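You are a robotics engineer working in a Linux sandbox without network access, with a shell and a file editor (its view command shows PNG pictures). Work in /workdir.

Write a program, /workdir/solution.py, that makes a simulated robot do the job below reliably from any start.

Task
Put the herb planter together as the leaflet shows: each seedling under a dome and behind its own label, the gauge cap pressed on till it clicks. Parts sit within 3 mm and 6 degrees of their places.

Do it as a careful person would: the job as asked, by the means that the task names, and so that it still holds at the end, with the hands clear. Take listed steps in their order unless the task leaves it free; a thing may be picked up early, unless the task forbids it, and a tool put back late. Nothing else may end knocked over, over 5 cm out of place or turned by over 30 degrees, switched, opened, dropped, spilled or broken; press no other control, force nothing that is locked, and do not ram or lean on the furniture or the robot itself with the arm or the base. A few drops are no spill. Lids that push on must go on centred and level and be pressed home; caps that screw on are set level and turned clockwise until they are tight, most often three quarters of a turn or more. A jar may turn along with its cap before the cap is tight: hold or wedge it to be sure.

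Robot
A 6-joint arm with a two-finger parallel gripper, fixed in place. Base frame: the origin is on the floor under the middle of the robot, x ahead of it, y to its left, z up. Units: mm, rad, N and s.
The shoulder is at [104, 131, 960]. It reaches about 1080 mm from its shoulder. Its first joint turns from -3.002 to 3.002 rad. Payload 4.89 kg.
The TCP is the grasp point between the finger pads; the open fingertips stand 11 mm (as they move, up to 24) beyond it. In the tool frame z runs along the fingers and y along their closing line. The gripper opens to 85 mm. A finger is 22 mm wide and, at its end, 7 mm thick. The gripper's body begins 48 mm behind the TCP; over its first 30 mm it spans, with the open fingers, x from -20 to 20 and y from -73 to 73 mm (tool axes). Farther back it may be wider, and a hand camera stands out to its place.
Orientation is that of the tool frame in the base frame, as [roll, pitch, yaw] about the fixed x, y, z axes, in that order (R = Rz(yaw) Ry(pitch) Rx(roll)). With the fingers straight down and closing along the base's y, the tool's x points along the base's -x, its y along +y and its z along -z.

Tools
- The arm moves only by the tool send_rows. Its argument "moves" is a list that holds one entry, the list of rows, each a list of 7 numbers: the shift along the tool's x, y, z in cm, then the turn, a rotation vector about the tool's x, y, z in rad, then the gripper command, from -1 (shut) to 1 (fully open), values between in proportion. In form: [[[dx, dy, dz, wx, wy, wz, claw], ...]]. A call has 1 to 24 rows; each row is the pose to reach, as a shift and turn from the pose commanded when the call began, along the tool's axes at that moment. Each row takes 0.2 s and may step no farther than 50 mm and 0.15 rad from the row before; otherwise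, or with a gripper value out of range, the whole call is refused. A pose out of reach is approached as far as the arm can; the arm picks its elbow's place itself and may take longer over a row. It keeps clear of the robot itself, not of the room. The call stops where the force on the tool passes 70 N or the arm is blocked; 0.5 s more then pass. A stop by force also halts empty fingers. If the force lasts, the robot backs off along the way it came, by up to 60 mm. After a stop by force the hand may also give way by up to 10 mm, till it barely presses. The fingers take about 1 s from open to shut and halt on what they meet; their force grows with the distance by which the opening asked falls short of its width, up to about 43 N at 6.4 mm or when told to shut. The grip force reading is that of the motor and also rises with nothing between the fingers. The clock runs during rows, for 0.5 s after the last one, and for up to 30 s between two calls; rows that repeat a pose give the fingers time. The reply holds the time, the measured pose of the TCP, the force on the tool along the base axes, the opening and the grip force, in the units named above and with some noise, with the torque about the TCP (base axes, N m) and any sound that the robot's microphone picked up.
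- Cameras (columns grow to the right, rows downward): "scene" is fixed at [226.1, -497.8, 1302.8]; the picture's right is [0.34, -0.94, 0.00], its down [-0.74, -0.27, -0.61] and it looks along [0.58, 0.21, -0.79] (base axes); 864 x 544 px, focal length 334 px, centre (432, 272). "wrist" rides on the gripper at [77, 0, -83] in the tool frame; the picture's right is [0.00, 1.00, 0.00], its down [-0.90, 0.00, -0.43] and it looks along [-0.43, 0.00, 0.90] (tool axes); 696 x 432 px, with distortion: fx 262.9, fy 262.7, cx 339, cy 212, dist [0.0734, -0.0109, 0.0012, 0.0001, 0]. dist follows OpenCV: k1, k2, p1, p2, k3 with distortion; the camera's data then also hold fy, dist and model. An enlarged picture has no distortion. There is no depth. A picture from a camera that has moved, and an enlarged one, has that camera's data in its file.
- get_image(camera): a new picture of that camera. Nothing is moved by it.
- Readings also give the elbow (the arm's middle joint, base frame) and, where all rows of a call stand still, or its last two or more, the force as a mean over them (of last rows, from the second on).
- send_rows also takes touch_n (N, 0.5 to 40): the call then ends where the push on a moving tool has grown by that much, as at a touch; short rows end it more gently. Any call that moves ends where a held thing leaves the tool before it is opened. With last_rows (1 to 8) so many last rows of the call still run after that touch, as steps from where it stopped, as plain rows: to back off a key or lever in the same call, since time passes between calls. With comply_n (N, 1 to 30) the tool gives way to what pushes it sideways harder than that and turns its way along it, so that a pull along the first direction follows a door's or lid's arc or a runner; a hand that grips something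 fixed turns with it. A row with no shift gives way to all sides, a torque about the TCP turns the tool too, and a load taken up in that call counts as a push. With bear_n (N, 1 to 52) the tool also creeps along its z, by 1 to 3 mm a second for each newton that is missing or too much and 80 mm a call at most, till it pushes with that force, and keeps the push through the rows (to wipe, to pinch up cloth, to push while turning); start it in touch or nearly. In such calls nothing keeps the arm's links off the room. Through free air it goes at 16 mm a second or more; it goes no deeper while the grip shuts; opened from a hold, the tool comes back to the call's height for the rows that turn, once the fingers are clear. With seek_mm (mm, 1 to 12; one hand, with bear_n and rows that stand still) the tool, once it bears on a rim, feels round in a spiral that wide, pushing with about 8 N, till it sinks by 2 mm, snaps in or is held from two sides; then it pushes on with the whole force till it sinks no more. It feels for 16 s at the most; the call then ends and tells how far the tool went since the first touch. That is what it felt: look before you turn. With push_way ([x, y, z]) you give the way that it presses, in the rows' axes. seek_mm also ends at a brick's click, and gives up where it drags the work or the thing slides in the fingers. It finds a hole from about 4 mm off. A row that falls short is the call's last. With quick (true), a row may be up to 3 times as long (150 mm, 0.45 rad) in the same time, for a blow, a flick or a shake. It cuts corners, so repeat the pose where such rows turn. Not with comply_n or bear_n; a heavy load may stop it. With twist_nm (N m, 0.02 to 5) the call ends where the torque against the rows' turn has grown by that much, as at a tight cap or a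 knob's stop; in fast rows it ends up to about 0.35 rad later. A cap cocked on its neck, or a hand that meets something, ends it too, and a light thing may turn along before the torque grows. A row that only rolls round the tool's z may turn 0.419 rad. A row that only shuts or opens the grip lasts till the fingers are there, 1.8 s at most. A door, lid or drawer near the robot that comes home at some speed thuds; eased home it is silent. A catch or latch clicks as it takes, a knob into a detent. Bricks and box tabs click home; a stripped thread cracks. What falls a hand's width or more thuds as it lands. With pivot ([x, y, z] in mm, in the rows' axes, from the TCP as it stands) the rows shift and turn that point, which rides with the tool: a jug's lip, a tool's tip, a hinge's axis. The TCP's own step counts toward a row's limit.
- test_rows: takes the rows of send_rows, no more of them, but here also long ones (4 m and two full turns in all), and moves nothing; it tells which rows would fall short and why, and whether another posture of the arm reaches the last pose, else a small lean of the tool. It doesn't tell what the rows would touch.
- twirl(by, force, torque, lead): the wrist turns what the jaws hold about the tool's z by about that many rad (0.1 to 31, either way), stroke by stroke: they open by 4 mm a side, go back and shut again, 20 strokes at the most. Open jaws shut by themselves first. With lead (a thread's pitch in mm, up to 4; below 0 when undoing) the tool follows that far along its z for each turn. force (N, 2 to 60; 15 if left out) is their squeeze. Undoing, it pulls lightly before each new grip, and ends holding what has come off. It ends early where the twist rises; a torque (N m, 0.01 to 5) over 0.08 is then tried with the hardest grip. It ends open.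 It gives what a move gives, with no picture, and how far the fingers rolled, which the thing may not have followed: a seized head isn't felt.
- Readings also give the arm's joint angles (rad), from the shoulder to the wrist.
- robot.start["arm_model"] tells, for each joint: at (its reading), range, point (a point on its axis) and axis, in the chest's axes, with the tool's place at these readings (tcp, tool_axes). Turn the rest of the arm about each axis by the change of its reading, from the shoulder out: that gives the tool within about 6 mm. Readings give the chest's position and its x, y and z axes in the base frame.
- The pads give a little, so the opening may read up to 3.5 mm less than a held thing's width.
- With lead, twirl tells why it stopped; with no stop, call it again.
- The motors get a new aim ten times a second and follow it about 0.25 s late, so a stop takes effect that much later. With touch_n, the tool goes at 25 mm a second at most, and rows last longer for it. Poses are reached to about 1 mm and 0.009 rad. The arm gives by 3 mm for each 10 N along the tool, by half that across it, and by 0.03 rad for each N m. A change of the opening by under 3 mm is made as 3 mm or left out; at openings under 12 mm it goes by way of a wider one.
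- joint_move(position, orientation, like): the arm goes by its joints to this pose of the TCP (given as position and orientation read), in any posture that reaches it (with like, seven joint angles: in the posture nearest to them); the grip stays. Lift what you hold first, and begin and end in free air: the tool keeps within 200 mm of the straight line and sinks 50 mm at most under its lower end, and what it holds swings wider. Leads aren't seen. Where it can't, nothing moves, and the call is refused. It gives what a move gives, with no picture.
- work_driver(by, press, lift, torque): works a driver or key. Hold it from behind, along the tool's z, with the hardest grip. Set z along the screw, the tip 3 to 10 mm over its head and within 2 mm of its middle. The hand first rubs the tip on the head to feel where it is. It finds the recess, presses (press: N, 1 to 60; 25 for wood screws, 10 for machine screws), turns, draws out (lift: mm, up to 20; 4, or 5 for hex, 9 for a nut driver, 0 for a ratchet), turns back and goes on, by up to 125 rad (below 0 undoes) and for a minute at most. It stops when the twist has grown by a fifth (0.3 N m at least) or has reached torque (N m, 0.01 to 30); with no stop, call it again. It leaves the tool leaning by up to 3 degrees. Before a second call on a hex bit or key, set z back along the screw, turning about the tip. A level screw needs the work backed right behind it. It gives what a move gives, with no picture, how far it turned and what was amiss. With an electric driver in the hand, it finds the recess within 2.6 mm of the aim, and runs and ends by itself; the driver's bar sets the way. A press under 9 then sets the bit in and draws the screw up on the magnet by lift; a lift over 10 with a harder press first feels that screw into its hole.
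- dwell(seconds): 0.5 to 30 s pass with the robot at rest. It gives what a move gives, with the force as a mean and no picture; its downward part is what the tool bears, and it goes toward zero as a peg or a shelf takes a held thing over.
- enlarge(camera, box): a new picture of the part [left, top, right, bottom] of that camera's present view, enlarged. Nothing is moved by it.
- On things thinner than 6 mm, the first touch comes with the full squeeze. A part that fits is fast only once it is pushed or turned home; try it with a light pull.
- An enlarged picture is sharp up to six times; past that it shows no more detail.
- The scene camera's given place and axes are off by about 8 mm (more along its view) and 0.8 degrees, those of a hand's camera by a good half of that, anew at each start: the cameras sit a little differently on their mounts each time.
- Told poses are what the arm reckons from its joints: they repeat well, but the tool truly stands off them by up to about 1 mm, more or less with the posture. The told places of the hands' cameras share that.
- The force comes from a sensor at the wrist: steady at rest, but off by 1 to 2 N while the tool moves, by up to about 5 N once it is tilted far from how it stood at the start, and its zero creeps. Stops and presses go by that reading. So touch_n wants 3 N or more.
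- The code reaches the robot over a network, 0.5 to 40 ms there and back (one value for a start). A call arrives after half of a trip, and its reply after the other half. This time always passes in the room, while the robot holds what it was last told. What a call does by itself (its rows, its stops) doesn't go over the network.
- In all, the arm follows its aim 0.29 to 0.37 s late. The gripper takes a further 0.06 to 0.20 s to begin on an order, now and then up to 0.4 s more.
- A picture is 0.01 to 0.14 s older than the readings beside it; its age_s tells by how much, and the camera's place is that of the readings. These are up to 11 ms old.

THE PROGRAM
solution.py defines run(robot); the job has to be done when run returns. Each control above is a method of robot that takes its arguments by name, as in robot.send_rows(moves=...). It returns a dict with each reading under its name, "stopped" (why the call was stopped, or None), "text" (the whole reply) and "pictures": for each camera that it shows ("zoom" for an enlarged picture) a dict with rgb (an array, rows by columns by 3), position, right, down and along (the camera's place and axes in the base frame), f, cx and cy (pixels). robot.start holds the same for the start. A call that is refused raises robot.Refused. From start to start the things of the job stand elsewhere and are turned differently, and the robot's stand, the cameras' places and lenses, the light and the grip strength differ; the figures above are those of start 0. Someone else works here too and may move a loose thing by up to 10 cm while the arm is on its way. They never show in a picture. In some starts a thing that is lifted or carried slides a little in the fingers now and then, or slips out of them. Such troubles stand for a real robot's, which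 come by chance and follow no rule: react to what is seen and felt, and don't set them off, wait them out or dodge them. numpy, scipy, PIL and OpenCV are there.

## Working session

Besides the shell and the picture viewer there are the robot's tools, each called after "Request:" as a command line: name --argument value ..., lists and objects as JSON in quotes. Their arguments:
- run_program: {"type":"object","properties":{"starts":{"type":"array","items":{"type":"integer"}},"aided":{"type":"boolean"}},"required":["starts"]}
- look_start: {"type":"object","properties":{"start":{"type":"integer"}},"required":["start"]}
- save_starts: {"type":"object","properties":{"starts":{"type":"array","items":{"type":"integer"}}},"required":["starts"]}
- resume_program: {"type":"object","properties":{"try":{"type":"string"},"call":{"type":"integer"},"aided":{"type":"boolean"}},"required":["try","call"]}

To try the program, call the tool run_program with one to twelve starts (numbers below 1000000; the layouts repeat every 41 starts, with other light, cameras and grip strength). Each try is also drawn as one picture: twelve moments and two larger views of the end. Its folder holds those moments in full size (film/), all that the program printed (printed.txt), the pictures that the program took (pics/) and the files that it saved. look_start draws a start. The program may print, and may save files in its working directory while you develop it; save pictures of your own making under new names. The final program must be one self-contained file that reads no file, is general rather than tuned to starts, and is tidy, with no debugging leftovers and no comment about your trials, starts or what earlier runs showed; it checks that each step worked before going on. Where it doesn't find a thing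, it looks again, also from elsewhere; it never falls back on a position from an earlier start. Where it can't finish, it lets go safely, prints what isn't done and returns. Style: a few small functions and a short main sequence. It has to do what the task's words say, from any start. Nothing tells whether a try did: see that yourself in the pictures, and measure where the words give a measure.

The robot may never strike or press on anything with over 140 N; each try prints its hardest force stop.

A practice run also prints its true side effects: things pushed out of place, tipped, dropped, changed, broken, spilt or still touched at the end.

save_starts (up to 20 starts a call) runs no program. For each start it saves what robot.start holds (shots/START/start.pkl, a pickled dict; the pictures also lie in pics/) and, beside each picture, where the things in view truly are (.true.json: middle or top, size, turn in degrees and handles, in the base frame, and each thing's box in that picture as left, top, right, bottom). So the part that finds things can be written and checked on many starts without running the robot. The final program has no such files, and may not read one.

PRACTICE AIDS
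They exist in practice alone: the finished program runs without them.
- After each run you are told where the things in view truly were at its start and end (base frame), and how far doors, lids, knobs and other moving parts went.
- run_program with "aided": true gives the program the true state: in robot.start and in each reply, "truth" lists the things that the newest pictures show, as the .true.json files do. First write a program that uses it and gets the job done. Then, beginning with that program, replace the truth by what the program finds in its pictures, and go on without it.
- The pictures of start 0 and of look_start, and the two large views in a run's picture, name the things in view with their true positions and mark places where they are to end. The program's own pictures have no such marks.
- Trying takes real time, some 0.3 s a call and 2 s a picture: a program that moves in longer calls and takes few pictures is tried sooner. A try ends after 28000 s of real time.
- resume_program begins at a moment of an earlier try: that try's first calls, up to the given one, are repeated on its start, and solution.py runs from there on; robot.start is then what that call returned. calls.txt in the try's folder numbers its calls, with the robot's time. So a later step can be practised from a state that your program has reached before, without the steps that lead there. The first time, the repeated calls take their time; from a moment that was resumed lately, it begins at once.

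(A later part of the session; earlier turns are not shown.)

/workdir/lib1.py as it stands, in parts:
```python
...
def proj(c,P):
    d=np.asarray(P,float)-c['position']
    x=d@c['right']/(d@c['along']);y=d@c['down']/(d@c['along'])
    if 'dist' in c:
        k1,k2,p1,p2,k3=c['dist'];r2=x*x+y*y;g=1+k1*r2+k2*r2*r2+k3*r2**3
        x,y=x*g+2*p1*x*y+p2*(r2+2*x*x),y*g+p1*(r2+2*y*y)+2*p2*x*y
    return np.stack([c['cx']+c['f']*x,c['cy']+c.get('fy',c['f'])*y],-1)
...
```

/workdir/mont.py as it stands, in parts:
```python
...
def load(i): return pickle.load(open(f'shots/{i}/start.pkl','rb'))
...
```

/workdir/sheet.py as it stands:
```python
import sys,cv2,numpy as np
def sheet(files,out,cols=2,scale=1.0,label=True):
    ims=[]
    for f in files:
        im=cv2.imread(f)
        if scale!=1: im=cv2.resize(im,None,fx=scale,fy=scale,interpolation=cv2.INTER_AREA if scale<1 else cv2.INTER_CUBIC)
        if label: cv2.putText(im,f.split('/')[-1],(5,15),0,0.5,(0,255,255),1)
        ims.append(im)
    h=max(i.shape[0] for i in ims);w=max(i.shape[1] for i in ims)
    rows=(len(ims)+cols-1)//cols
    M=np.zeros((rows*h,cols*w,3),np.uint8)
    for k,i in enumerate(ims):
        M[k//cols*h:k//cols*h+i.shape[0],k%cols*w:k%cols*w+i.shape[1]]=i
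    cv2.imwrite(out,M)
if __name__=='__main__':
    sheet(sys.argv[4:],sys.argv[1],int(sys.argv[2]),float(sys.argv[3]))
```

Request:
run_program --starts '[0]' --aided true

```text
start 0: the program ran to its end; ended at 329 s after 287 calls; force stops 0; side effects: none; picture: runs/006_start0/film.png
truly, at the start (base frame, mm): planter deck middle [453.0, -204.0, 750.0], turned -134.0 degrees; planter pot middle [706.0, 83.0, 769.0], turned 31.0 degrees; basil seedling middle [802.0, -15.0, 791.0], turned -134.0 degrees; basil label middle [322.0, -583.0, 774.0], turned -147.0 degrees; seedling dome middle [401.0, -404.0, 777.0], turned -148.0 degrees; planter pot middle [605.0, -47.0, 769.0], turned -144.0 degrees; purple basil seedling middle [752.0, -67.0, 791.0], turned -134.0 degrees; purple basil label middle [448.0, -501.0, 774.0], turned -147.0 degrees; seedling dome middle [329.0, -460.0, 777.0], turned -133.0 degrees; planter pot middle [718.0, -345.0, 769.0], turned 99.0 degrees; chive seedling middle [852.0, 37.0, 794.0], turned -134.0 degrees; chive label middle [385.0, -542.0, 774.0], turned -147.0 degrees; seedling dome middle [240.0, -441.0, 777.0], turned -131.0 degrees; gauge tube middle [449.0, -567.0, 794.0], turned -147.0 degrees; gauge float middle [382.0, -611.0, 803.0], turned -147.0 degrees; gauge cap middle [344.0, -347.0, 767.0], turned -137.0 degrees
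truly, at the end (base frame, mm): planter deck middle [453.0, -204.0, 750.0], turned -134.0 degrees; planter pot middle [706.0, 83.0, 769.0], turned 31.0 degrees; basil seedling middle [802.0, -15.0, 791.0], turned -134.0 degrees; basil label middle [322.0, -583.0, 774.0], turned -147.0 degrees; seedling dome middle [401.0, -404.0, 777.0], turned -148.0 degrees; planter pot middle [605.0, -47.0, 769.0], turned -144.0 degrees; purple basil seedling middle [752.0, -67.0, 791.0], turned -134.0 degrees; purple basil label middle [448.0, -501.0, 774.0], turned -147.0 degrees; seedling dome middle [329.0, -460.0, 777.0], turned -133.0 degrees; planter pot middle [718.0, -345.0, 769.0], turned 99.0 degrees; chive seedling middle [852.0, 37.0, 794.0], turned -134.0 degrees; chive label middle [385.0, -542.0, 774.0], turned -147.0 degrees; seedling dome middle [240.0, -441.0, 777.0], turned -131.0 degrees; gauge tube middle [449.0, -567.0, 794.0], turned -147.0 degrees; gauge float middle [382.0, -611.0, 803.0], turned -147.0 degrees; gauge cap middle [344.0, -347.0, 767.0], turned -137.0 degrees
.641, -0.431]
gauge float 135 -35 (array([ 0.61, -0.71,  0.41]), array([1.81, 3.66, 0.89])) [-1.484, 0.246, 0.0, 2.08, 2.817, 1.196, -0.604]
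gauge float 60 -15 (array([-0.5 ,  0.46, -0.33]), array([-3.64, -1.91,  2.74])) [-1.192, 0.44, 0.0, 1.555, 2.162, 1.775, 0.883]
gauge float 200 -15 (array([ 0.08, -0.23,  0.37]), array([-1.67,  3.44, -1.58])) [-1.395, 0.494, 0.0, 1.412, 1.861, 1.316, -1.749]
purple basil label 135 10 (array([ 0.57, -0.57, -0.01]), array([-2.86,  3.53, -2.4 ])) [-1.077, 0.621, 0.0, 1.267, 1.721, 1.625, -0.284]
purple basil label 135 -35 (array([ 0.21, -0.21,  0.11]), array([ 0.4 ,  2.24, -3.11])) [-1.29, 0.187, 0.0, 2.292, 3.026, 1.293, -0.424]
purple basil label 60 -15 (array([ 0.4 , -0.24, -0.63]), array([-1.05,  4.6 ,  3.87])) [-1.012, 0.375, 0.0, 1.723, 2.224, 1.805, 1.063]
purple basil label 200 -15 (array([-0.02, -0.03, -0.13]), array([-6.38,  1.72,  0.09])) [-1.251, 0.368, 0.0, 1.693, 2.058, 1.311, -1.604]
chive label 135 10 (array([-0.23,  0.03, -0.11]), array([-3.57,  4.22,  2.78])) [-1.183, 0.611, 0.0, 1.286, 1.737, 1.642, -0.393]
chive label 135 -35 (array([-0.39,  0.09,  0.11]), array([-1.75, -1.27, -2.43])) [-1.464, 0.182, 0.0, 2.283, 2.964, 1.203, -0.583]
chive label 60 -15 (array([0.6 , 0.26, 0.17]), array([-3.06,  1.11, -0.04])) [-1.14, 0.356, 0.0, 1.758, 2.271, 1.785, 0.937]
chive label 200 -15 (array([-0.22, -0.03, -0.13]), array([-3.19, -1.37, -2.4 ])) [-1.372, 0.38, 0.0, 1.667, 2.011, 1.311, -1.724]
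seedling dome 135 10 (array([-0.13, -0.07,  0.29]), array([-2.19,  0.03,  0.08])) [-1.072, 0.38, 0.0, 1.634, 1.848, 1.621, -0.283]
seedling dome 135 -35 (array([0.31, 0.09, 0.21]), array([0.39, 2.24, 0.89])) [-1.354, -0.08, 0.0, 2.564, 3.014, 1.258, -0.485]
seedling dome 60 -15 (array([ 0.3 ,  0.16, -0.33]), array([-3.74,  3.93,  1.39])) [-0.988, 0.154, 0.0, 2.009, 2.283, 1.81, 1.091]
seedling dome 200 -15 (array([ 0.48,  0.37, -0.03]), array([-0.08,  1.89,  1.68])) [-1.281, 0.131, 0.0, 1.991, 2.107, 1.311, -1.634]
gauge cap 135 10 (array([ 0.07,  0.03, -0.41]), array([-0.67, -1.5 ,  1.7 ])) [-1.115, 0.218, 0.0, 1.885, 1.939, 1.628, -0.328]
gauge cap 135 -35 (array([ 0.11, -0.11, -0.59]), array([-1.02,  0.83,  2.89])) [-1.562, -0.377, 0.0, 2.768, 2.855, 1.157, -0.681]
gauge cap 60 -15 (array([-0.  , -0.34, -0.43]), array([-4.31,  2.93,  3.7 ])) [-1.03, -0.019, 0.0, 2.231, 2.344, 1.803, 1.044]
gauge cap 200 -15 (array([ 0.48, -0.13, -0.33]), array([-3.88,  0.51, -6.4 ])) [-1.374, -0.047, 0.0, 2.203, 2.121, 1.312, -1.723]
```

```bash
cd /workdir; head -34 runs/006_start0/printed.txt; grep -n STOP runs/006_start0/printed.txt; ls runs/006_start0; cat > dump.py <<'E'
import pickle,cv2,sys,os
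from sheet import sheet
G=pickle.load(open(sys.argv[1],'rb'))['log'];os.makedirs('tmp/g',exist_ok=True)
for i,g in enumerate(G):
    cv2.imwrite(f'tmp/g/{i}.png',g['pic']['rgb'][...,::-1]);print(i,g['name'],g['pic']['f'],end='; ')
E
python3 dump.py runs/006_start0/geo.pkl; cd tmp/g; python3 ../../sheet.py ../a.png 3 0.9 {0..2}.png {6..8}.png 15.png 19.png 20.png
```

```text
(array([ 0.1, -0.2, -0.3]), array([ 3.25,  0.99, -0.2 ])) [-0.726, 0.389, 0.0, 1.689, 2.075, 1.567, 0.058]
(0, 0, 0) (array([ 0.1, -0.2, -0.3]), array([ 1.13, -1.13,  1.81])) [-0.726, 0.389, 0.0, 1.691, 2.08, 1.569, 0.058]
(0, 0, 0) (array([ 0.1, -0.1, -0.2]), array([ 1.13, -1.13,  1.81])) [-0.726, 0.389, 0.0, 1.691, 2.08, 1.569, 0.058]
(0, 0, 0) (array([ 0.1, -0.1, -0.3]), array([ 1.13, -1.13,  1.81])) [-0.726, 0.389, 0.0, 1.691, 2.08, 1.569, 0.058]
(0.3, 0, 0) (array([-0.2, -0.1, -0.3]), array([ 1.13, -1.13,  1.81])) [-0.726, 0.389, 0.0, 1.691, 2.08, 1.569, 0.058]
(0.6, 0, 0) (array([0.6, 0.5, 0.1]), array([ 1.13, -1.13,  1.81])) [-0.724, 0.391, 0.0, 1.689, 2.079, 1.569, 0.059]
(0.8999999999999999, 0, 0) (array([0.4, 0.4, 0.1]), array([ 1.13, -1.13,  1.81])) [-0.724, 0.391, 0.0, 1.689, 2.079, 1.569, 0.058]
(1.2, 0, 0) (array([0.1, 0.4, 0.1]), array([ 1.13, -1.13,  1.81])) [-0.724, 0.391, 0.0, 1.689, 2.079, 1.569, 0.058]
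(1.5, 0, 0) (array([-0.2,  0.4,  0.1]), array([ 1.13, -1.13,  1.81])) [-0.724, 0.391, 0.0, 1.689, 2.079, 1.569, 0.058]
(0, 0, 0) (array([ 0.3, -0.2,  0. ]), array([ 1.13, -1.13,  1.81])) [-0.726, 0.389, 0.0, 1.691, 2.08, 1.569, 0.056]
(0, 0, -2) (array([ 0.5, -0.2,  0. ]), array([ 1.13, -1.13,  1.81])) [-0.726, 0.391, 0.0, 1.693, 2.086, 1.569, 0.058]
(0, 0, -4) (array([ 0.4, -0.2,  0. ]), array([ 1.13, -1.13,  1.81])) [-0.726, 0.394, 0.0, 1.696, 2.089, 1.569, 0.058]
(0, 0, -6) (array([ 0.3, -0.2,  0. ]), array([ 1.13, -1.13,  1.81])) [-0.726, 0.396, 0.0, 1.698, 2.094, 1.569, 0.058]
(0, 0, -8) (array([ 0.4,  0. , -0.1]), array([ 1.13, -1.13,  1.81])) [-0.726, 0.398, 0.0, 1.702, 2.1, 1.569, 0.058]
(0, 0, -10) (array([ 0.2,  0. , -0.2]), array([ 1.13, -1.13,  1.81])) [-0.726, 0.401, 0.0, 1.703, 2.103, 1.569, 0.058]
(0, 0, 0) (array([ 0.2,  0. , -0.1]), array([ 1.13, -1.13,  1.81])) [-0.726, 0.389, 0.0, 1.693, 2.08, 1.569, 0.058]
(0, 0, -30) (array([ 0.4, -0.2,  0.2]), array([ 1.13, -1.13,  1.81])) [-0.726, 0.426, 0.0, 1.724, 2.15, 1.569, 0.058]
(0, 0, 0) (array([-0.2,  0.3,  0. ]), array([ 1.13, -1.13,  1.81])) [-0.726, 0.387, 0.0, 1.693, 2.08, 1.569, 0.058]
(0, 0, -30) (array([ 0.3, -0.2,  0.2]), array([ 1.13, -1.13,  1.81])) [-0.726, 0.426, 0.0, 1.724, 2.15, 1.569, 0.058]
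(0, 0, 0) (array([-0.2,  0.3,  0.2]), array([ 1.13, -1.13,  1.81])) [-0.726, 0.387, 0.0, 1.693, 2.08, 1.569, 0.058]
(20, 0, 0) (array([0. , 0.1, 0.6]), array([1.83, 1.  , 1.8 ])) [-0.705, 0.426, 0.0, 1.635, 2.059, 1.571, 0.079]
(0, 0, 0) (array([0. , 0.2, 0. ]), array([ 1.13, -1.13,  1.81])) [-0.726, 0.387, 0.0, 1.693, 2.082, 1.569, 0.056]
(0, 20, 0) (array([ 0.1, -0.3, -0.2]), array([ 0.42, -0.42,  1.81])) [-0.702, 0.368, 0.0, 1.723, 2.091, 1.571, 0.082]
(0, 0, 0) (array([0. , 0.3, 0.2]), array([2.54, 0.29, 3.8 ])) [-0.726, 0.387, 0.0, 1.691, 2.079, 1.569, 0.056]
slow (0, 0, -10) (array([ 0.1,  0.2, -0.1]), array([ 1.13, -1.13,  1.81]))
slow (0, 0, 0) (array([ 0.4,  0.1, -0.1]), array([ 1.13, -1.13,  1.81]))
slow (0, 0, -10) (array([ 0.5, -0.1,  0.4]), array([ 1.13, -1.13,  1.81]))
slow (0, 0, 0) (array([ 0.5, -0.1,  0.2]), array([ 1.13, -1.13,  1.81]))
touch (0, 0, -10) (array([ 0.1, -0.4,  0.2]), array([2.54, 0.29, 1.8 ])) 30.6
touch (0, 0, -20) (array([0.1, 0. , 0.4]), array([ 1.13, -1.13,  1.81])) 32.2
touch (0, 0, -30) (array([-0.1,  0. ,  0.4]), array([ 1.13, -1.13,  1.81])) 33.8
deck 135 10 (array([ 0.05,  0.15, -0.1 ]), array([0.05, 0.61, 1.88])) [-0.785, 0.155, 0.0, 1.862, 1.843, 1.571, -0.002]
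deck 225 10 (array([-0.32, -0.32,  0.51]), array([-1.44, -0.78, -1.53])) [-0.572, 0.005, 0.0, 1.981, 1.95, 1.742, -1.353]
deck 45 10 (array([0.02, 0.22, 0.41]), array([-0.07, -2.15, -0.68])) [-1.018, -0.14, 0.0, 2.114, 1.934, 1.398, 1.335]
calls.txt
film
film.png
geo.pkl
pics
printed.txt
solution.py
0 deck 559.2; 1 deck 615.3; 2 deck 615.2; 3 deck 559.6; 4 deck 559.8; 5 deck 486.5; 6 deckpart 846.5; 7 deckpart 846.1; 8 deckpart 845.8; 9 deckpart 848.6; 10 deckpart 846.5; 11 deckpart 845.8; 12 deckpart 848.6; 13 deckpart 844.6; 14 deckpart 843.4; 15 trough 514.9; 16 trough 565.4; 17 trough 565.8; 18 trough 515.6; 19 troughend 726.7; 20 troughend 727.1; 21 troughend 729.0; 22 troughend 728.7; 23 troughend 727.0; 24 troughend 728.1; 25 troughend 727.6; 26 troughend 727.1; 27 pot 1028.0; 28 pot 1028.8; 29 pot 1028.4; 30 pot 1028.4; 31 purple basil seedling 914.1; 32 purple basil seedling 846.8; 33 purple basil seedling 845.8; 34 basil seedling 912.9; 35 basil seedling 844.9; 36 basil seedling 843.1; 37 chive seedling 912.9; 38 chive seedling 845.3; 39 chive seedling 844.9; 40 gauge tube 918.7; 41 gauge tube 918.0; 42 gauge tube 918.0; 43 gauge tube 916.1; 44 gauge float 917.3; 45 gauge float 917.3; 46 gauge float 916.5; 47 gauge float 920.0; 48 purple basil label 1235.3; 49 purple basil label 1236.6; 50 purple basil label 1232.0; 51 purple basil label 1238.5; 52 chive label 1236.0; 53 chive label 1236.6; 54 chive label 1236.0; 55 chive label 1236.0; 56 seedling dome 1237.2; 57 seedling dome 1236.6; 58 seedling dome 1232.7; 59 seedling dome 1234.7; 60 gauge cap 915.1; 61 gauge cap 916.1; 62 gauge cap 914.1; 63 gauge cap 916.1; 
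```

View /workdir/tmp/a.png

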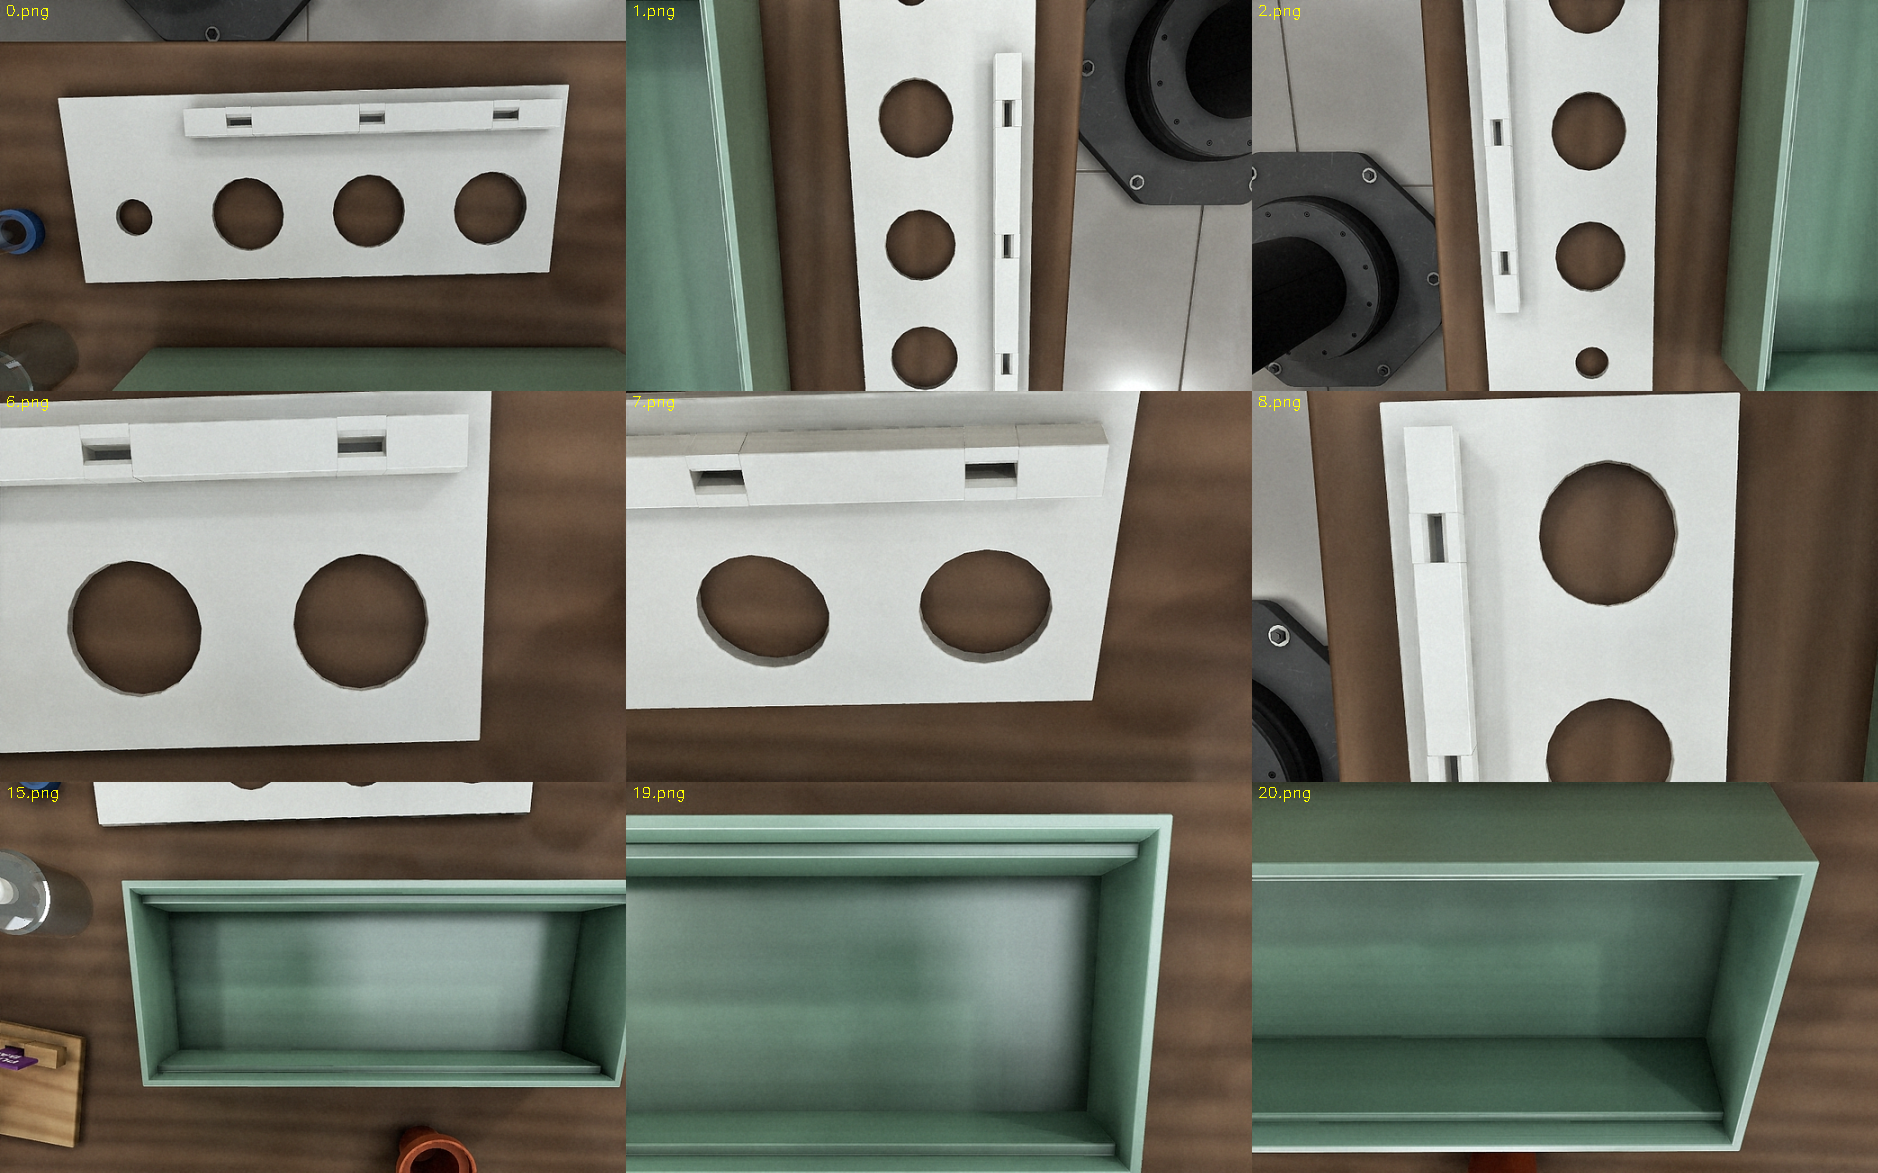

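```bash
cd /workdir/tmp/g; python3 ../../sheet.py ../a.png 3 0.9 27.png 28.png 32.png 38.png 40.png 41.png 44.png 45.png 49.png 57.png 60.png 61.png
```

```text
(no output)
```

View /workdir/tmp/a.png

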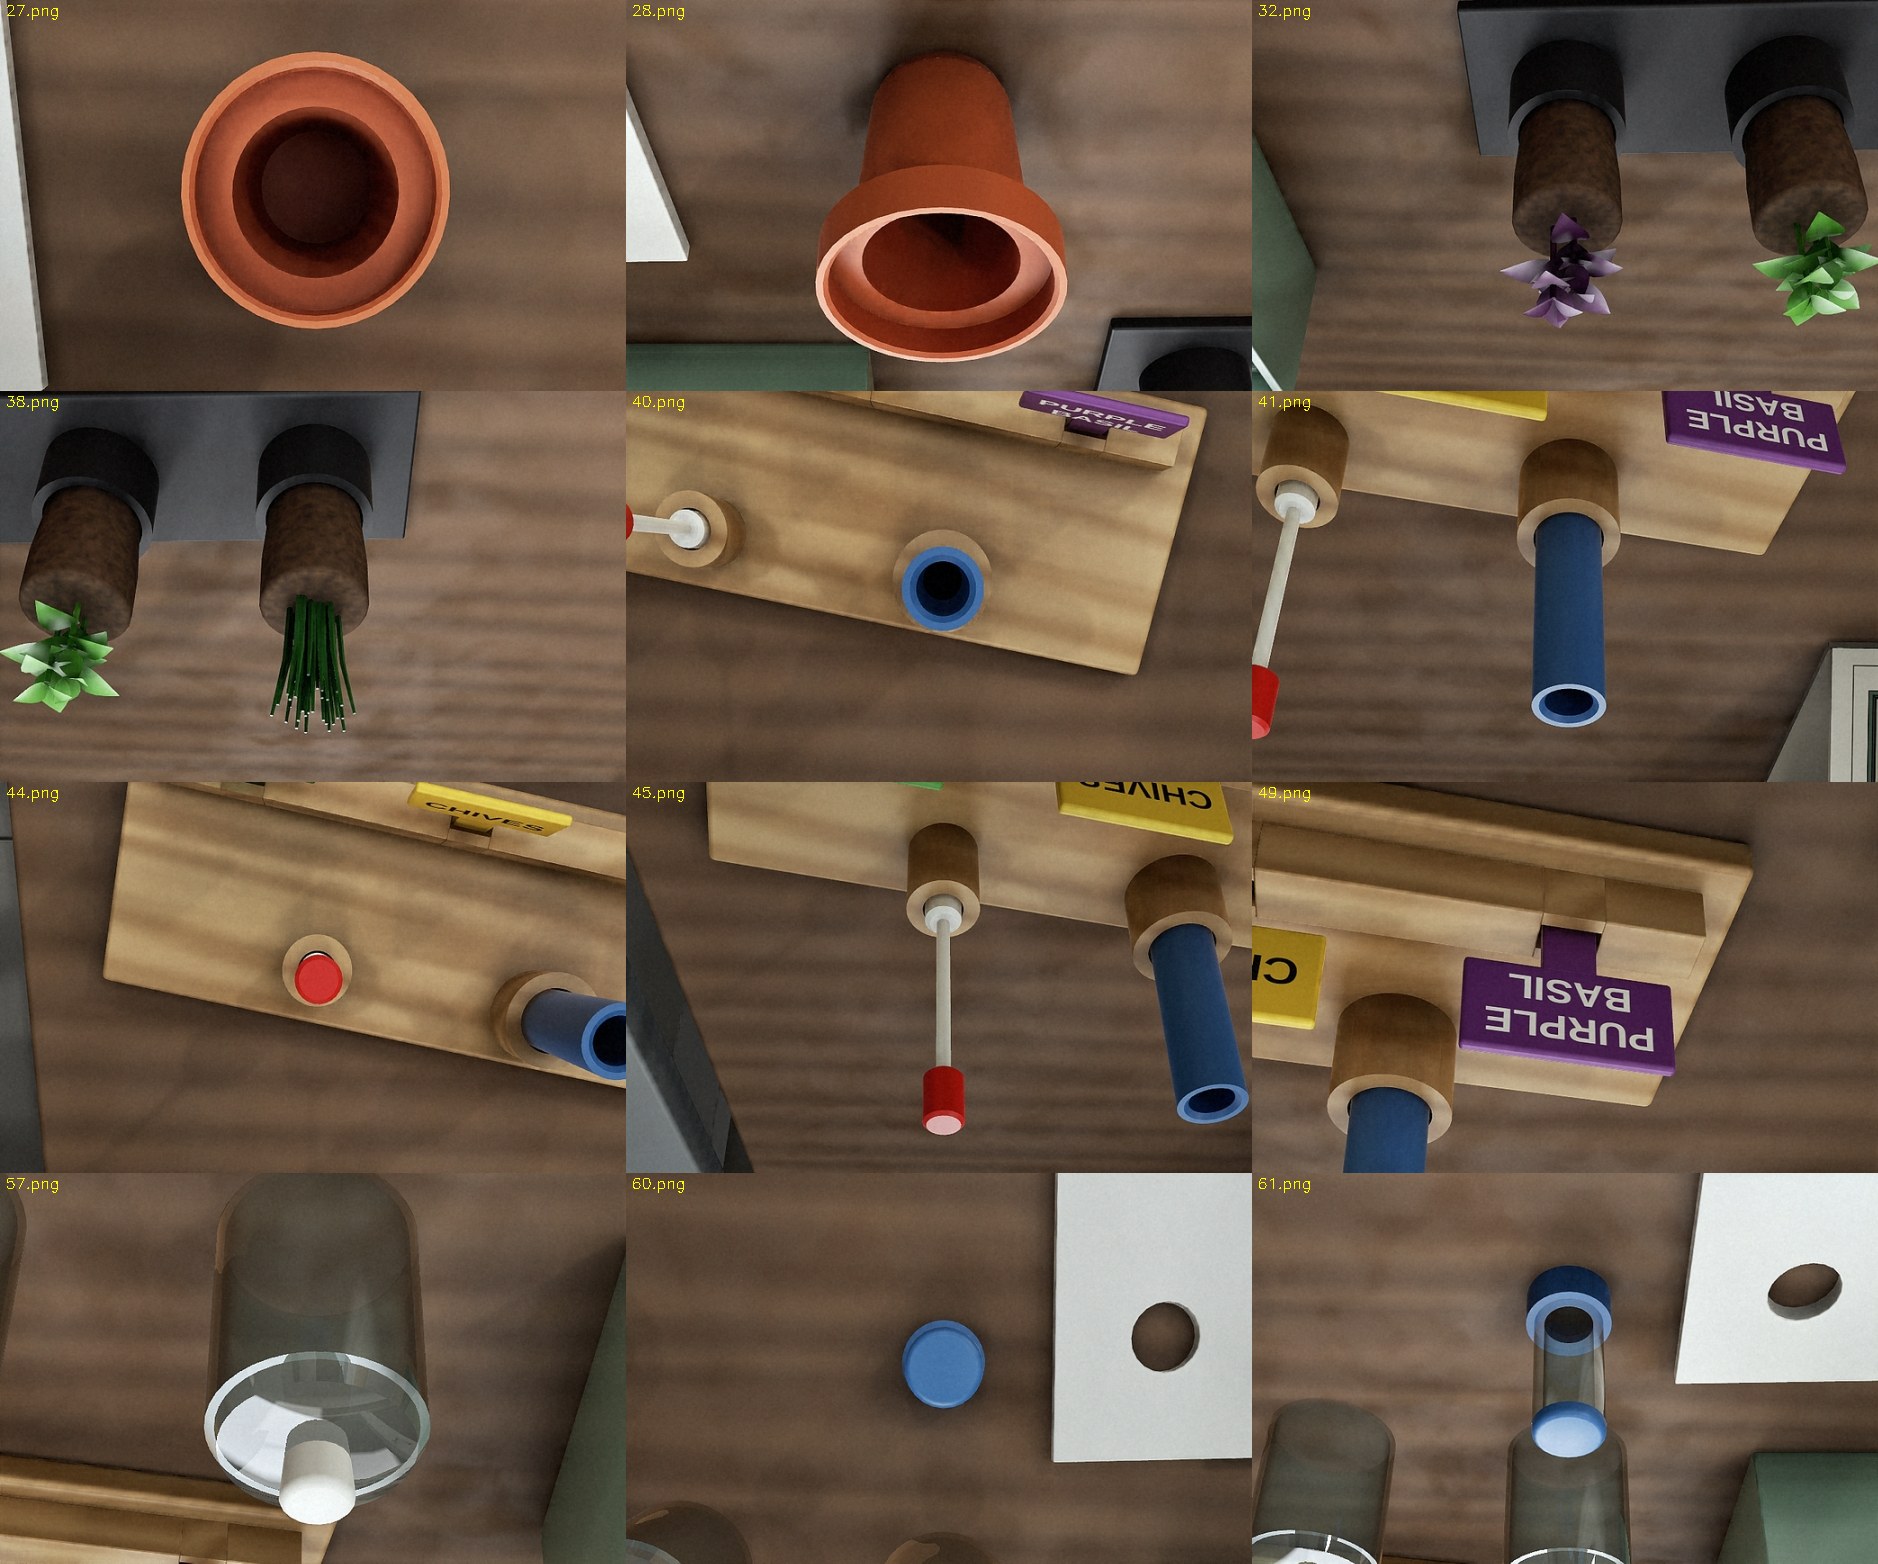

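```bash
cd /workdir; cat > geo.py <<'E'
import pickle,cv2,numpy as np
from lib1 import *
from scipy.optimize import least_squares
from scipy.ndimage import map_coordinates
D=pickle.load(open('runs/006_start0/geo.pkl','rb'));G=D['log']
def back(c,u,v,z):
    d=c['along']+(u-c['cx'])/c['f']*c['right']+(v-c['cy'])/c['f']*c['down']
    return c['position']+d*(z-c['position'][2])/d[2]
def fix(c,h):
    A=np.column_stack([c['right'],c['down'],c['along']]);c=dict(c)
    c['position']=c['position']+A@h[:3];A=A@Rot.from_rotvec(h[3:6]/200).as_matrix()
    c['right'],c['down'],c['along']=A.T
    if len(h)>6: c['f']*=1+h[6]/200; c['cx']+=0
    return c
def frame(x,y,z,yaw): 
    T=np.eye(4);T[:3,:3]=Rot.from_rotvec([0,0,yaw]).as_matrix();T[:3,3]=x,y,z;return T
def ap(T,P): return P@T[:3,:3].T+T[:3,3]
E
python3 - <<'E'
from geo import *
T=np.linalg.inv(frame(453,-204,740,np.radians(-134)))
c=G[0]['pic'];s=1/0.9
for n,(u,v,z) in dict(c1=(59,98,745),c2=(568,85,745),c3=(549,271,745),c4=(86,282,745),h0=(134,217,745),h0e=(152,217,745),h1=(248,214,745),h1e=(283,214,745),h2=(369,211,745),h3=(490,208,745),r1=(184,110,760),r2=(186,136,760),r3=(560,100,760),s1=(239,121,760),s2=(372,118,760),s3=(506,115,760)).items():
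    print(n,ap(T,back(c,u*s,v*s,z)))
c=G[15]['pic']
for n,(u,v) in dict(a=(123,881),b=(143,1086),c=(620,1086)).items():
    print(n,[ap(T,back(c,u*s,(v-782)*s,z)) for z in (800,810,820)])
c=G[19]['pic']
for n,(u,v) in dict(a=(1172,815),).items():
    print(n,[ap(T,back(c,(u-626)*s,(v-782)*s,z)) for z in (800,810,820)])
c=G[20]['pic']
for n,(u,v) in dict(a=(1818,862),b=(1740,1149)).items():
    print(n,[ap(T,back(c,(u-1252)*s,(v-782)*s,z)) for z in (800,810,820)])
E
```

```text
c1 [140.61 -52.48   5.  ]
c2 [-143.58  -55.06    5.  ]
c3 [-144.6   49.7    5. ]
c4 [139.62  52.3    5.  ]
h0 [105.82  13.49   5.  ]
h0e [95.12 13.65  5.  ]
h1 [37.98 12.74  5.  ]
h1e [17.21 13.05  5.  ]
h2 [-33.83  12.06   5.  ]
h3 [-105.46   11.38    5.  ]
r1 [ 67.68 -43.32  20.  ]
r2 [ 67.68 -30.2   20.  ]
r3 [-133.15  -45.37   20.  ]
s1 [ 38.54 -37.39  20.  ]
s2 [-33.05 -37.86  20.  ]
s3 [-105.    -38.31   20.  ]
a [array([108.54,  96.78,  60.  ]), array([104.77,  98.36,  70.  ]), array([101.01,  99.95,  80.  ])]
b [array([110.69, 219.17,  60.  ]), array([106.85, 216.52,  70.  ]), array([103.01, 213.87,  80.  ])]
c [array([-197.46,  223.21,   60.  ]), array([-190.65,  220.42,   70.  ]), array([-183.84,  217.64,   80.  ])]
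a [array([-195.69,  101.18,   60.  ]), array([-192.38,  103.06,   70.  ]), array([-189.07,  104.94,   80.  ])]
a [array([-195.94,  107.03,   60.  ]), array([-192.13,  102.83,   70.  ]), array([-188.33,   98.64,   80.  ])]
b [array([-194.31,  229.52,   60.  ]), array([-190.59,  219.01,   70.  ]), array([-186.86,  208.5 ,   80.  ])]
```

```bash
cd /workdir; cat >> geo.py <<'E'
def circle(x,y,z,r,n=40,a0=0,a1=2*np.pi):
    a=np.linspace(a0,a1,n,endpoint=False)
    return np.c_[x+r*np.cos(a),y+r*np.sin(a),np.full(n,z)],np.c_[-np.sin(a),np.cos(a),np.zeros(n)]
def seg(a,b,n=30):
    a,b=np.array(a,float),np.array(b,float);t=np.linspace(.06,.94,n)[:,None]
    return a+(b-a)*t,np.tile((b-a)/np.linalg.norm(b-a),(n,1))
def rect(x0,x1,y0,y1,z,n=30):
    c=[(x0,y0,z),(x1,y0,z),(x1,y1,z),(x0,y1,z)]
    return [seg(c[i],c[(i+1)%4],n) for i in range(4)]
def search(c,P,Tn,w):
    im=c.setdefault('_f',cv2.GaussianBlur(c['rgb'].astype(np.float32),(0,0),0.8))
    uv=proj(c,P);t=proj(c,P+Tn*0.1)-uv;t/=np.linalg.norm(t,axis=1)[:,None];n=np.c_[t[:,1],-t[:,0]]
    s=np.arange(-w-1,w+1.01,0.5);q=uv[:,None]+s[None,:,None]*n[:,None]
    H,W=im.shape[:2];ok=((q[...,0]>1)&(q[...,0]<W-2)&(q[...,1]>1)&(q[...,1]<H-2)).all(1)
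    v=sum(cv2.remap(im,(q[...,0]+k*t[:,None,0]-.5).astype(np.float32),(q[...,1]+k*t[:,None,1]-.5).astype(np.float32),cv2.INTER_LINEAR) for k in (-2,0,2))/3
    g=np.linalg.norm(v[:,2:]-v[:,:-2],axis=2);s=s[1:-1]
    k=(g*np.exp(-.5*(s/w)**2)).argmax(1);ok&=(k>0)&(k<len(s)-1);k=np.clip(k,1,len(s)-2);i=np.arange(len(k))
    a,b,d=g[i,k-1],g[i,k],g[i,k+1];off=s[k]+0.5*np.clip(0.5*(a-d)/(a-2*b+d-1e-9),-1,1)
    return uv+off[:,None]*n,n,ok&(b>3)
def fit(model,x0,views,ws,hfix=None,prior=None):
    x=np.array(x0,float)
    def cam(i,x): return fix(G[i]['pic'],x[:7] if hfix is None else hfix)
    for w in ws:
        M=[]
        for i in views:
            G[i]['pic'].setdefault('_f',cv2.GaussianBlur(G[i]['pic']['rgb'].astype(np.float32),(0,0),0.8))
            c=cam(i,x);P,Tn,vis=model(x,c);q,n,ok=search(c,P,Tn,w);M.append((q,n,ok&vis))
        def res(x):
            out=[]
            for i,(q,n,ok) in zip(views,M):
                c=cam(i,x);P,_,_=model(x,c);out.append((((proj(c,P)-q)*n).sum(1))[ok])
            return np.concatenate(out+[(x-x0)*1e-2 if prior is None else prior(x)])
        s=least_squares(res,x,loss='cauchy',f_scale=max(w/5,.5),max_nfev=15);x=s.x
        print(w,len(s.fun),np.median(np.abs(s.fun)))
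    return x
def draw(model,x,i,h,out=None,scale=1):
    c=fix(G[i]['pic'],h);P,_,vis=model(x,c);im=cv2.resize(c['rgb'][...,::-1],None,fx=scale,fy=scale,interpolation=cv2.INTER_CUBIC)
    for (u,v),k in zip(proj(c,P)*scale,vis):
        if k and abs(u)<1e4 and abs(v)<1e4: cv2.circle(im,(int(u),int(v)),1,(0,0,255),-1)
    cv2.imwrite(out or f'tmp/g/d{i}.png',im)
E
cat > g1.py <<'E'
from geo import *
names='hx hy hz rx ry rz f dx dy dyaw dz L W t hx0 hp hy hr gx gy gr tx ty tyaw tL tW tH tw'.split()
x0=[0]*7+[453,-204,-134,740,143,53,5,-32,72,14,20.8,108,14,10.8, 0,0,-134,148.5,58.5,70,4]
x0[21:23]=ap(frame(453,-204,0,np.radians(-134)),np.array([-42,161.,0]))[:2]
def model(x,c):
    p=dict(zip(names,x));p['hy']=x[16]
    T=frame(p['dx'],p['dy'],p['dz'],np.radians(p['dyaw']));eye=ap(np.linalg.inv(T),c['position'])
    E=[]
    for X,Y,r in [(p['hx0']+k*p['hp'],p['hy'],p['hr']) for k in(-1,0,1)]+[(p['gx'],p['gy'],p['gr'])]:
        P,t=circle(X,Y,p['t'],r);n=np.c_[t[:,1],-t[:,0],0*t[:,0]];near=((eye-P)*n).sum(1)>0
        P[~near,2]=0;E.append((P,t,np.ones(len(P),bool)))
    for P,t in rect(-p['L'],p['L'],-p['W'],p['W'],p['t']):
        n=np.c_[t[:,1],-t[:,0],0*t[:,0]];near=((eye-P)*n).sum(1)>0
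        E.append((P,t,~near))
    out=[(ap(T,P),t@T[:3,:3].T,v) for P,t,v in E]
    T=frame(p['tx'],p['ty'],p['dz'],np.radians(p['tyaw']))
    for d in (0,p['tw']):
        for P,t in rect(-p['tL']+d,p['tL']-d,-p['tW']+d,p['tW']-d,p['tH']): out.append((ap(T,P),t@T[:3,:3].T,np.ones(len(P),bool)))
    return [np.concatenate(k) for k in zip(*out)]
if __name__=='__main__':
    x0=np.array(x0,float)
    wp=np.ones(len(x0))*1e-2;wp[[6,11,12,13]]=1000;wp[[24,25,27]]=30
    x=fit(model,x0,list(range(27)),[14,10,7],prior=lambda x:(x-x0)*wp)
    wp[[12,13,24,25,27,6]]=1e-2
    x=fit(model,x,list(range(27)),[5,3,3,2],prior=lambda x:(x-x0)*wp)
    print({n:round(v,2) for n,v in zip(names,x)},x[:7]);np.save('tmp/x1.npy',x)
    for i in range(27): draw(model,x,i,x[:7])
E
time python3 g1.py;  cd tmp/g; python3 ../../sheet.py ../a.png 3 0.9 d0.png d1.png d7.png d17.png d19.png d20.png
```

```text
14 4337 0.845435251528543
10 4422 0.6061094644613549
7 4492 0.47130687205673605
5 4563 0.28603046935218207
3 4619 0.2715957828969351
3 4619 0.2708218972679815
2 4640 0.2749149655895821
{'hx': np.float64(-0.4), 'hy': np.float64(14.0), 'hz': np.float64(-1.48), 'rx': np.float64(-1.49), 'ry': np.float64(-0.64), 'rz': np.float64(0.44), 'f': np.float64(-0.05), 'dx': np.float64(453.16), 'dy': np.float64(-203.62), 'dyaw': np.float64(-133.63), 'dz': np.float64(745.69), 'L': np.float64(143.0), 'W': np.float64(52.98), 't': np.float64(-0.51), 'hx0': np.float64(-32.02), 'hp': np.float64(71.97), 'hr': np.float64(21.19), 'gx': np.float64(107.87), 'gy': np.float64(14.04), 'gr': np.float64(10.65), 'tx': np.float64(597.4), 'ty': np.float64(-285.68), 'tyaw': np.float64(-134.99), 'tL': np.float64(149.88), 'tW': np.float64(59.9), 'tH': np.float64(63.48), 'tw': np.float64(3.94)} [-0.4  -0.99 -1.48 -1.49 -0.64  0.44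 -0.05]
real	0m22.150s
user	0m25.978s
sys	0m0.270s
```

View /workdir/tmp/a.png

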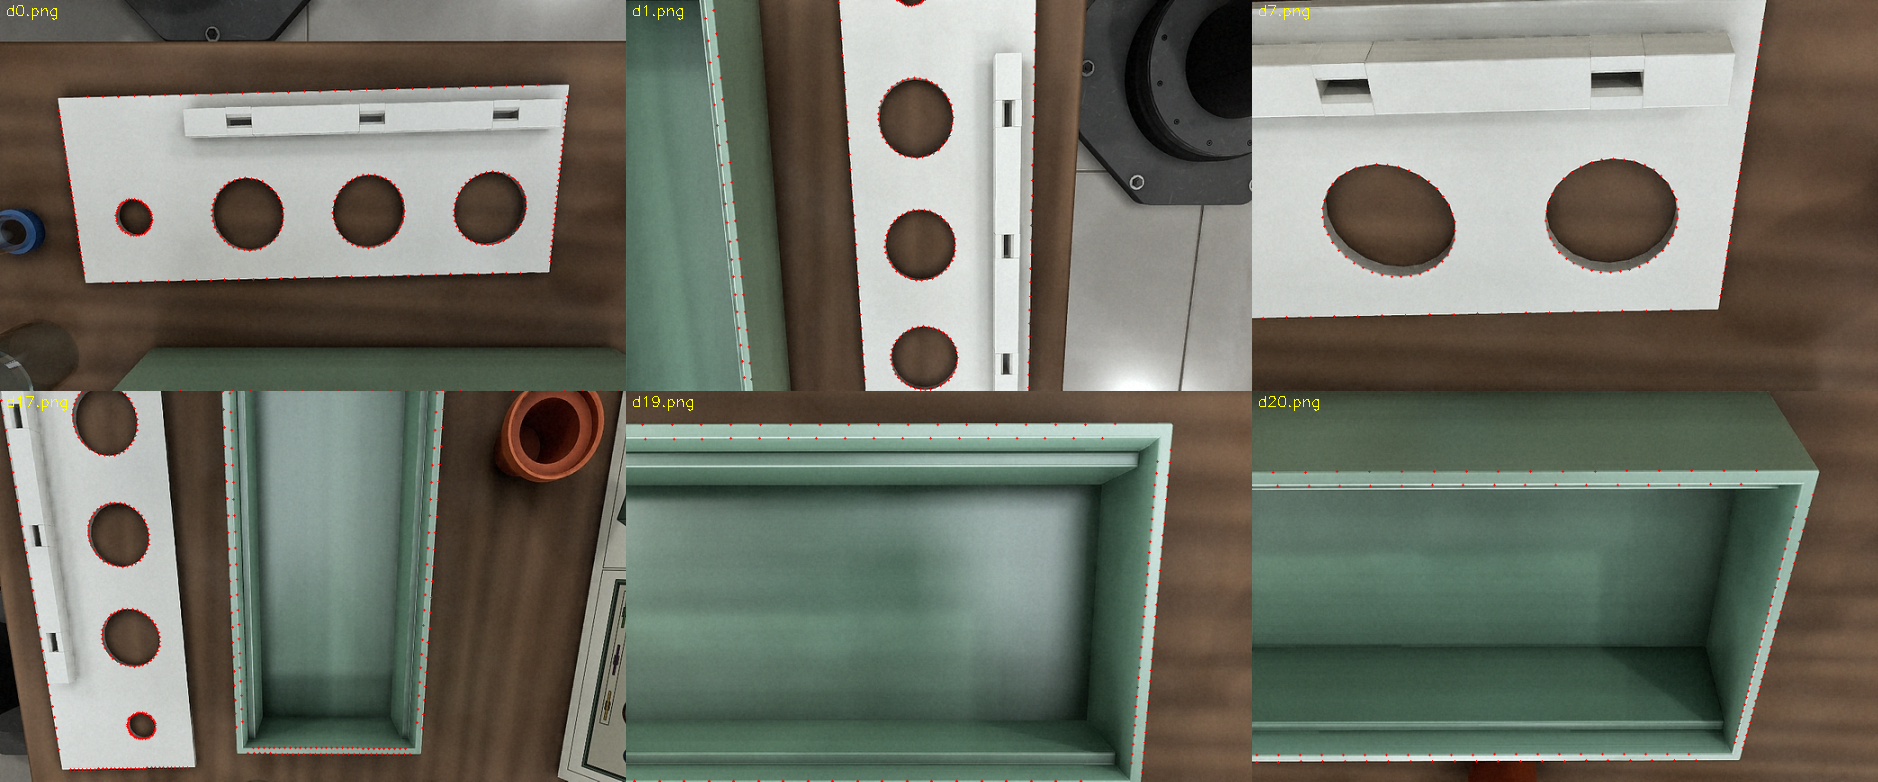

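```bash
cd /workdir; cat > g2.py <<'E'
from geo import *
x1=np.load('tmp/x1.npy');h=x1[:7].copy()
TT=frame(x1[21],x1[22],740,np.radians(x1[23]));TD=frame(x1[7],x1[8],740,np.radians(x1[9]))
def plane(i,T,o,ex,ey,w,hh,s=8,grid=10):
    c=fix(G[i]['pic'],h);u,v=np.meshgrid(np.arange(w*s)/s,np.arange(hh*s)/s)
    P=ap(T,np.array(o)+u[...,None]*ex+v[...,None]*ey);q=proj(c,P).astype(np.float32)-.5
    im=cv2.remap(c['rgb'][...,::-1].copy(),q[...,0],q[...,1],cv2.INTER_CUBIC)
    for k in range(0,w,grid):
        for l in range(0,hh,grid): cv2.drawMarker(im,(k*s,l*s),(0,0,255),cv2.MARKER_CROSS,5)
    return im
if __name__=='__main__':
    # end wall of the trough seen from inside
    a=[plane(i,TT,(-146,-65,75),np.array([0,1,0]),np.array([0,0,-1]),130,80,7) for i in (22,21)]
    b=[plane(i,TT,(146,-65,75),np.array([0,1,0]),np.array([0,0,-1]),130,80,7) for i in (25,26)]
    cv2.imwrite('tmp/a.png',np.vstack([np.hstack(a),np.hstack(b)]))
E
python3 g2.py; cd tmp/g; python3 ../../sheet.py ../b.png 2 1.3 21.png 22.png 25.png 26.png
```

```text
(no output)
```

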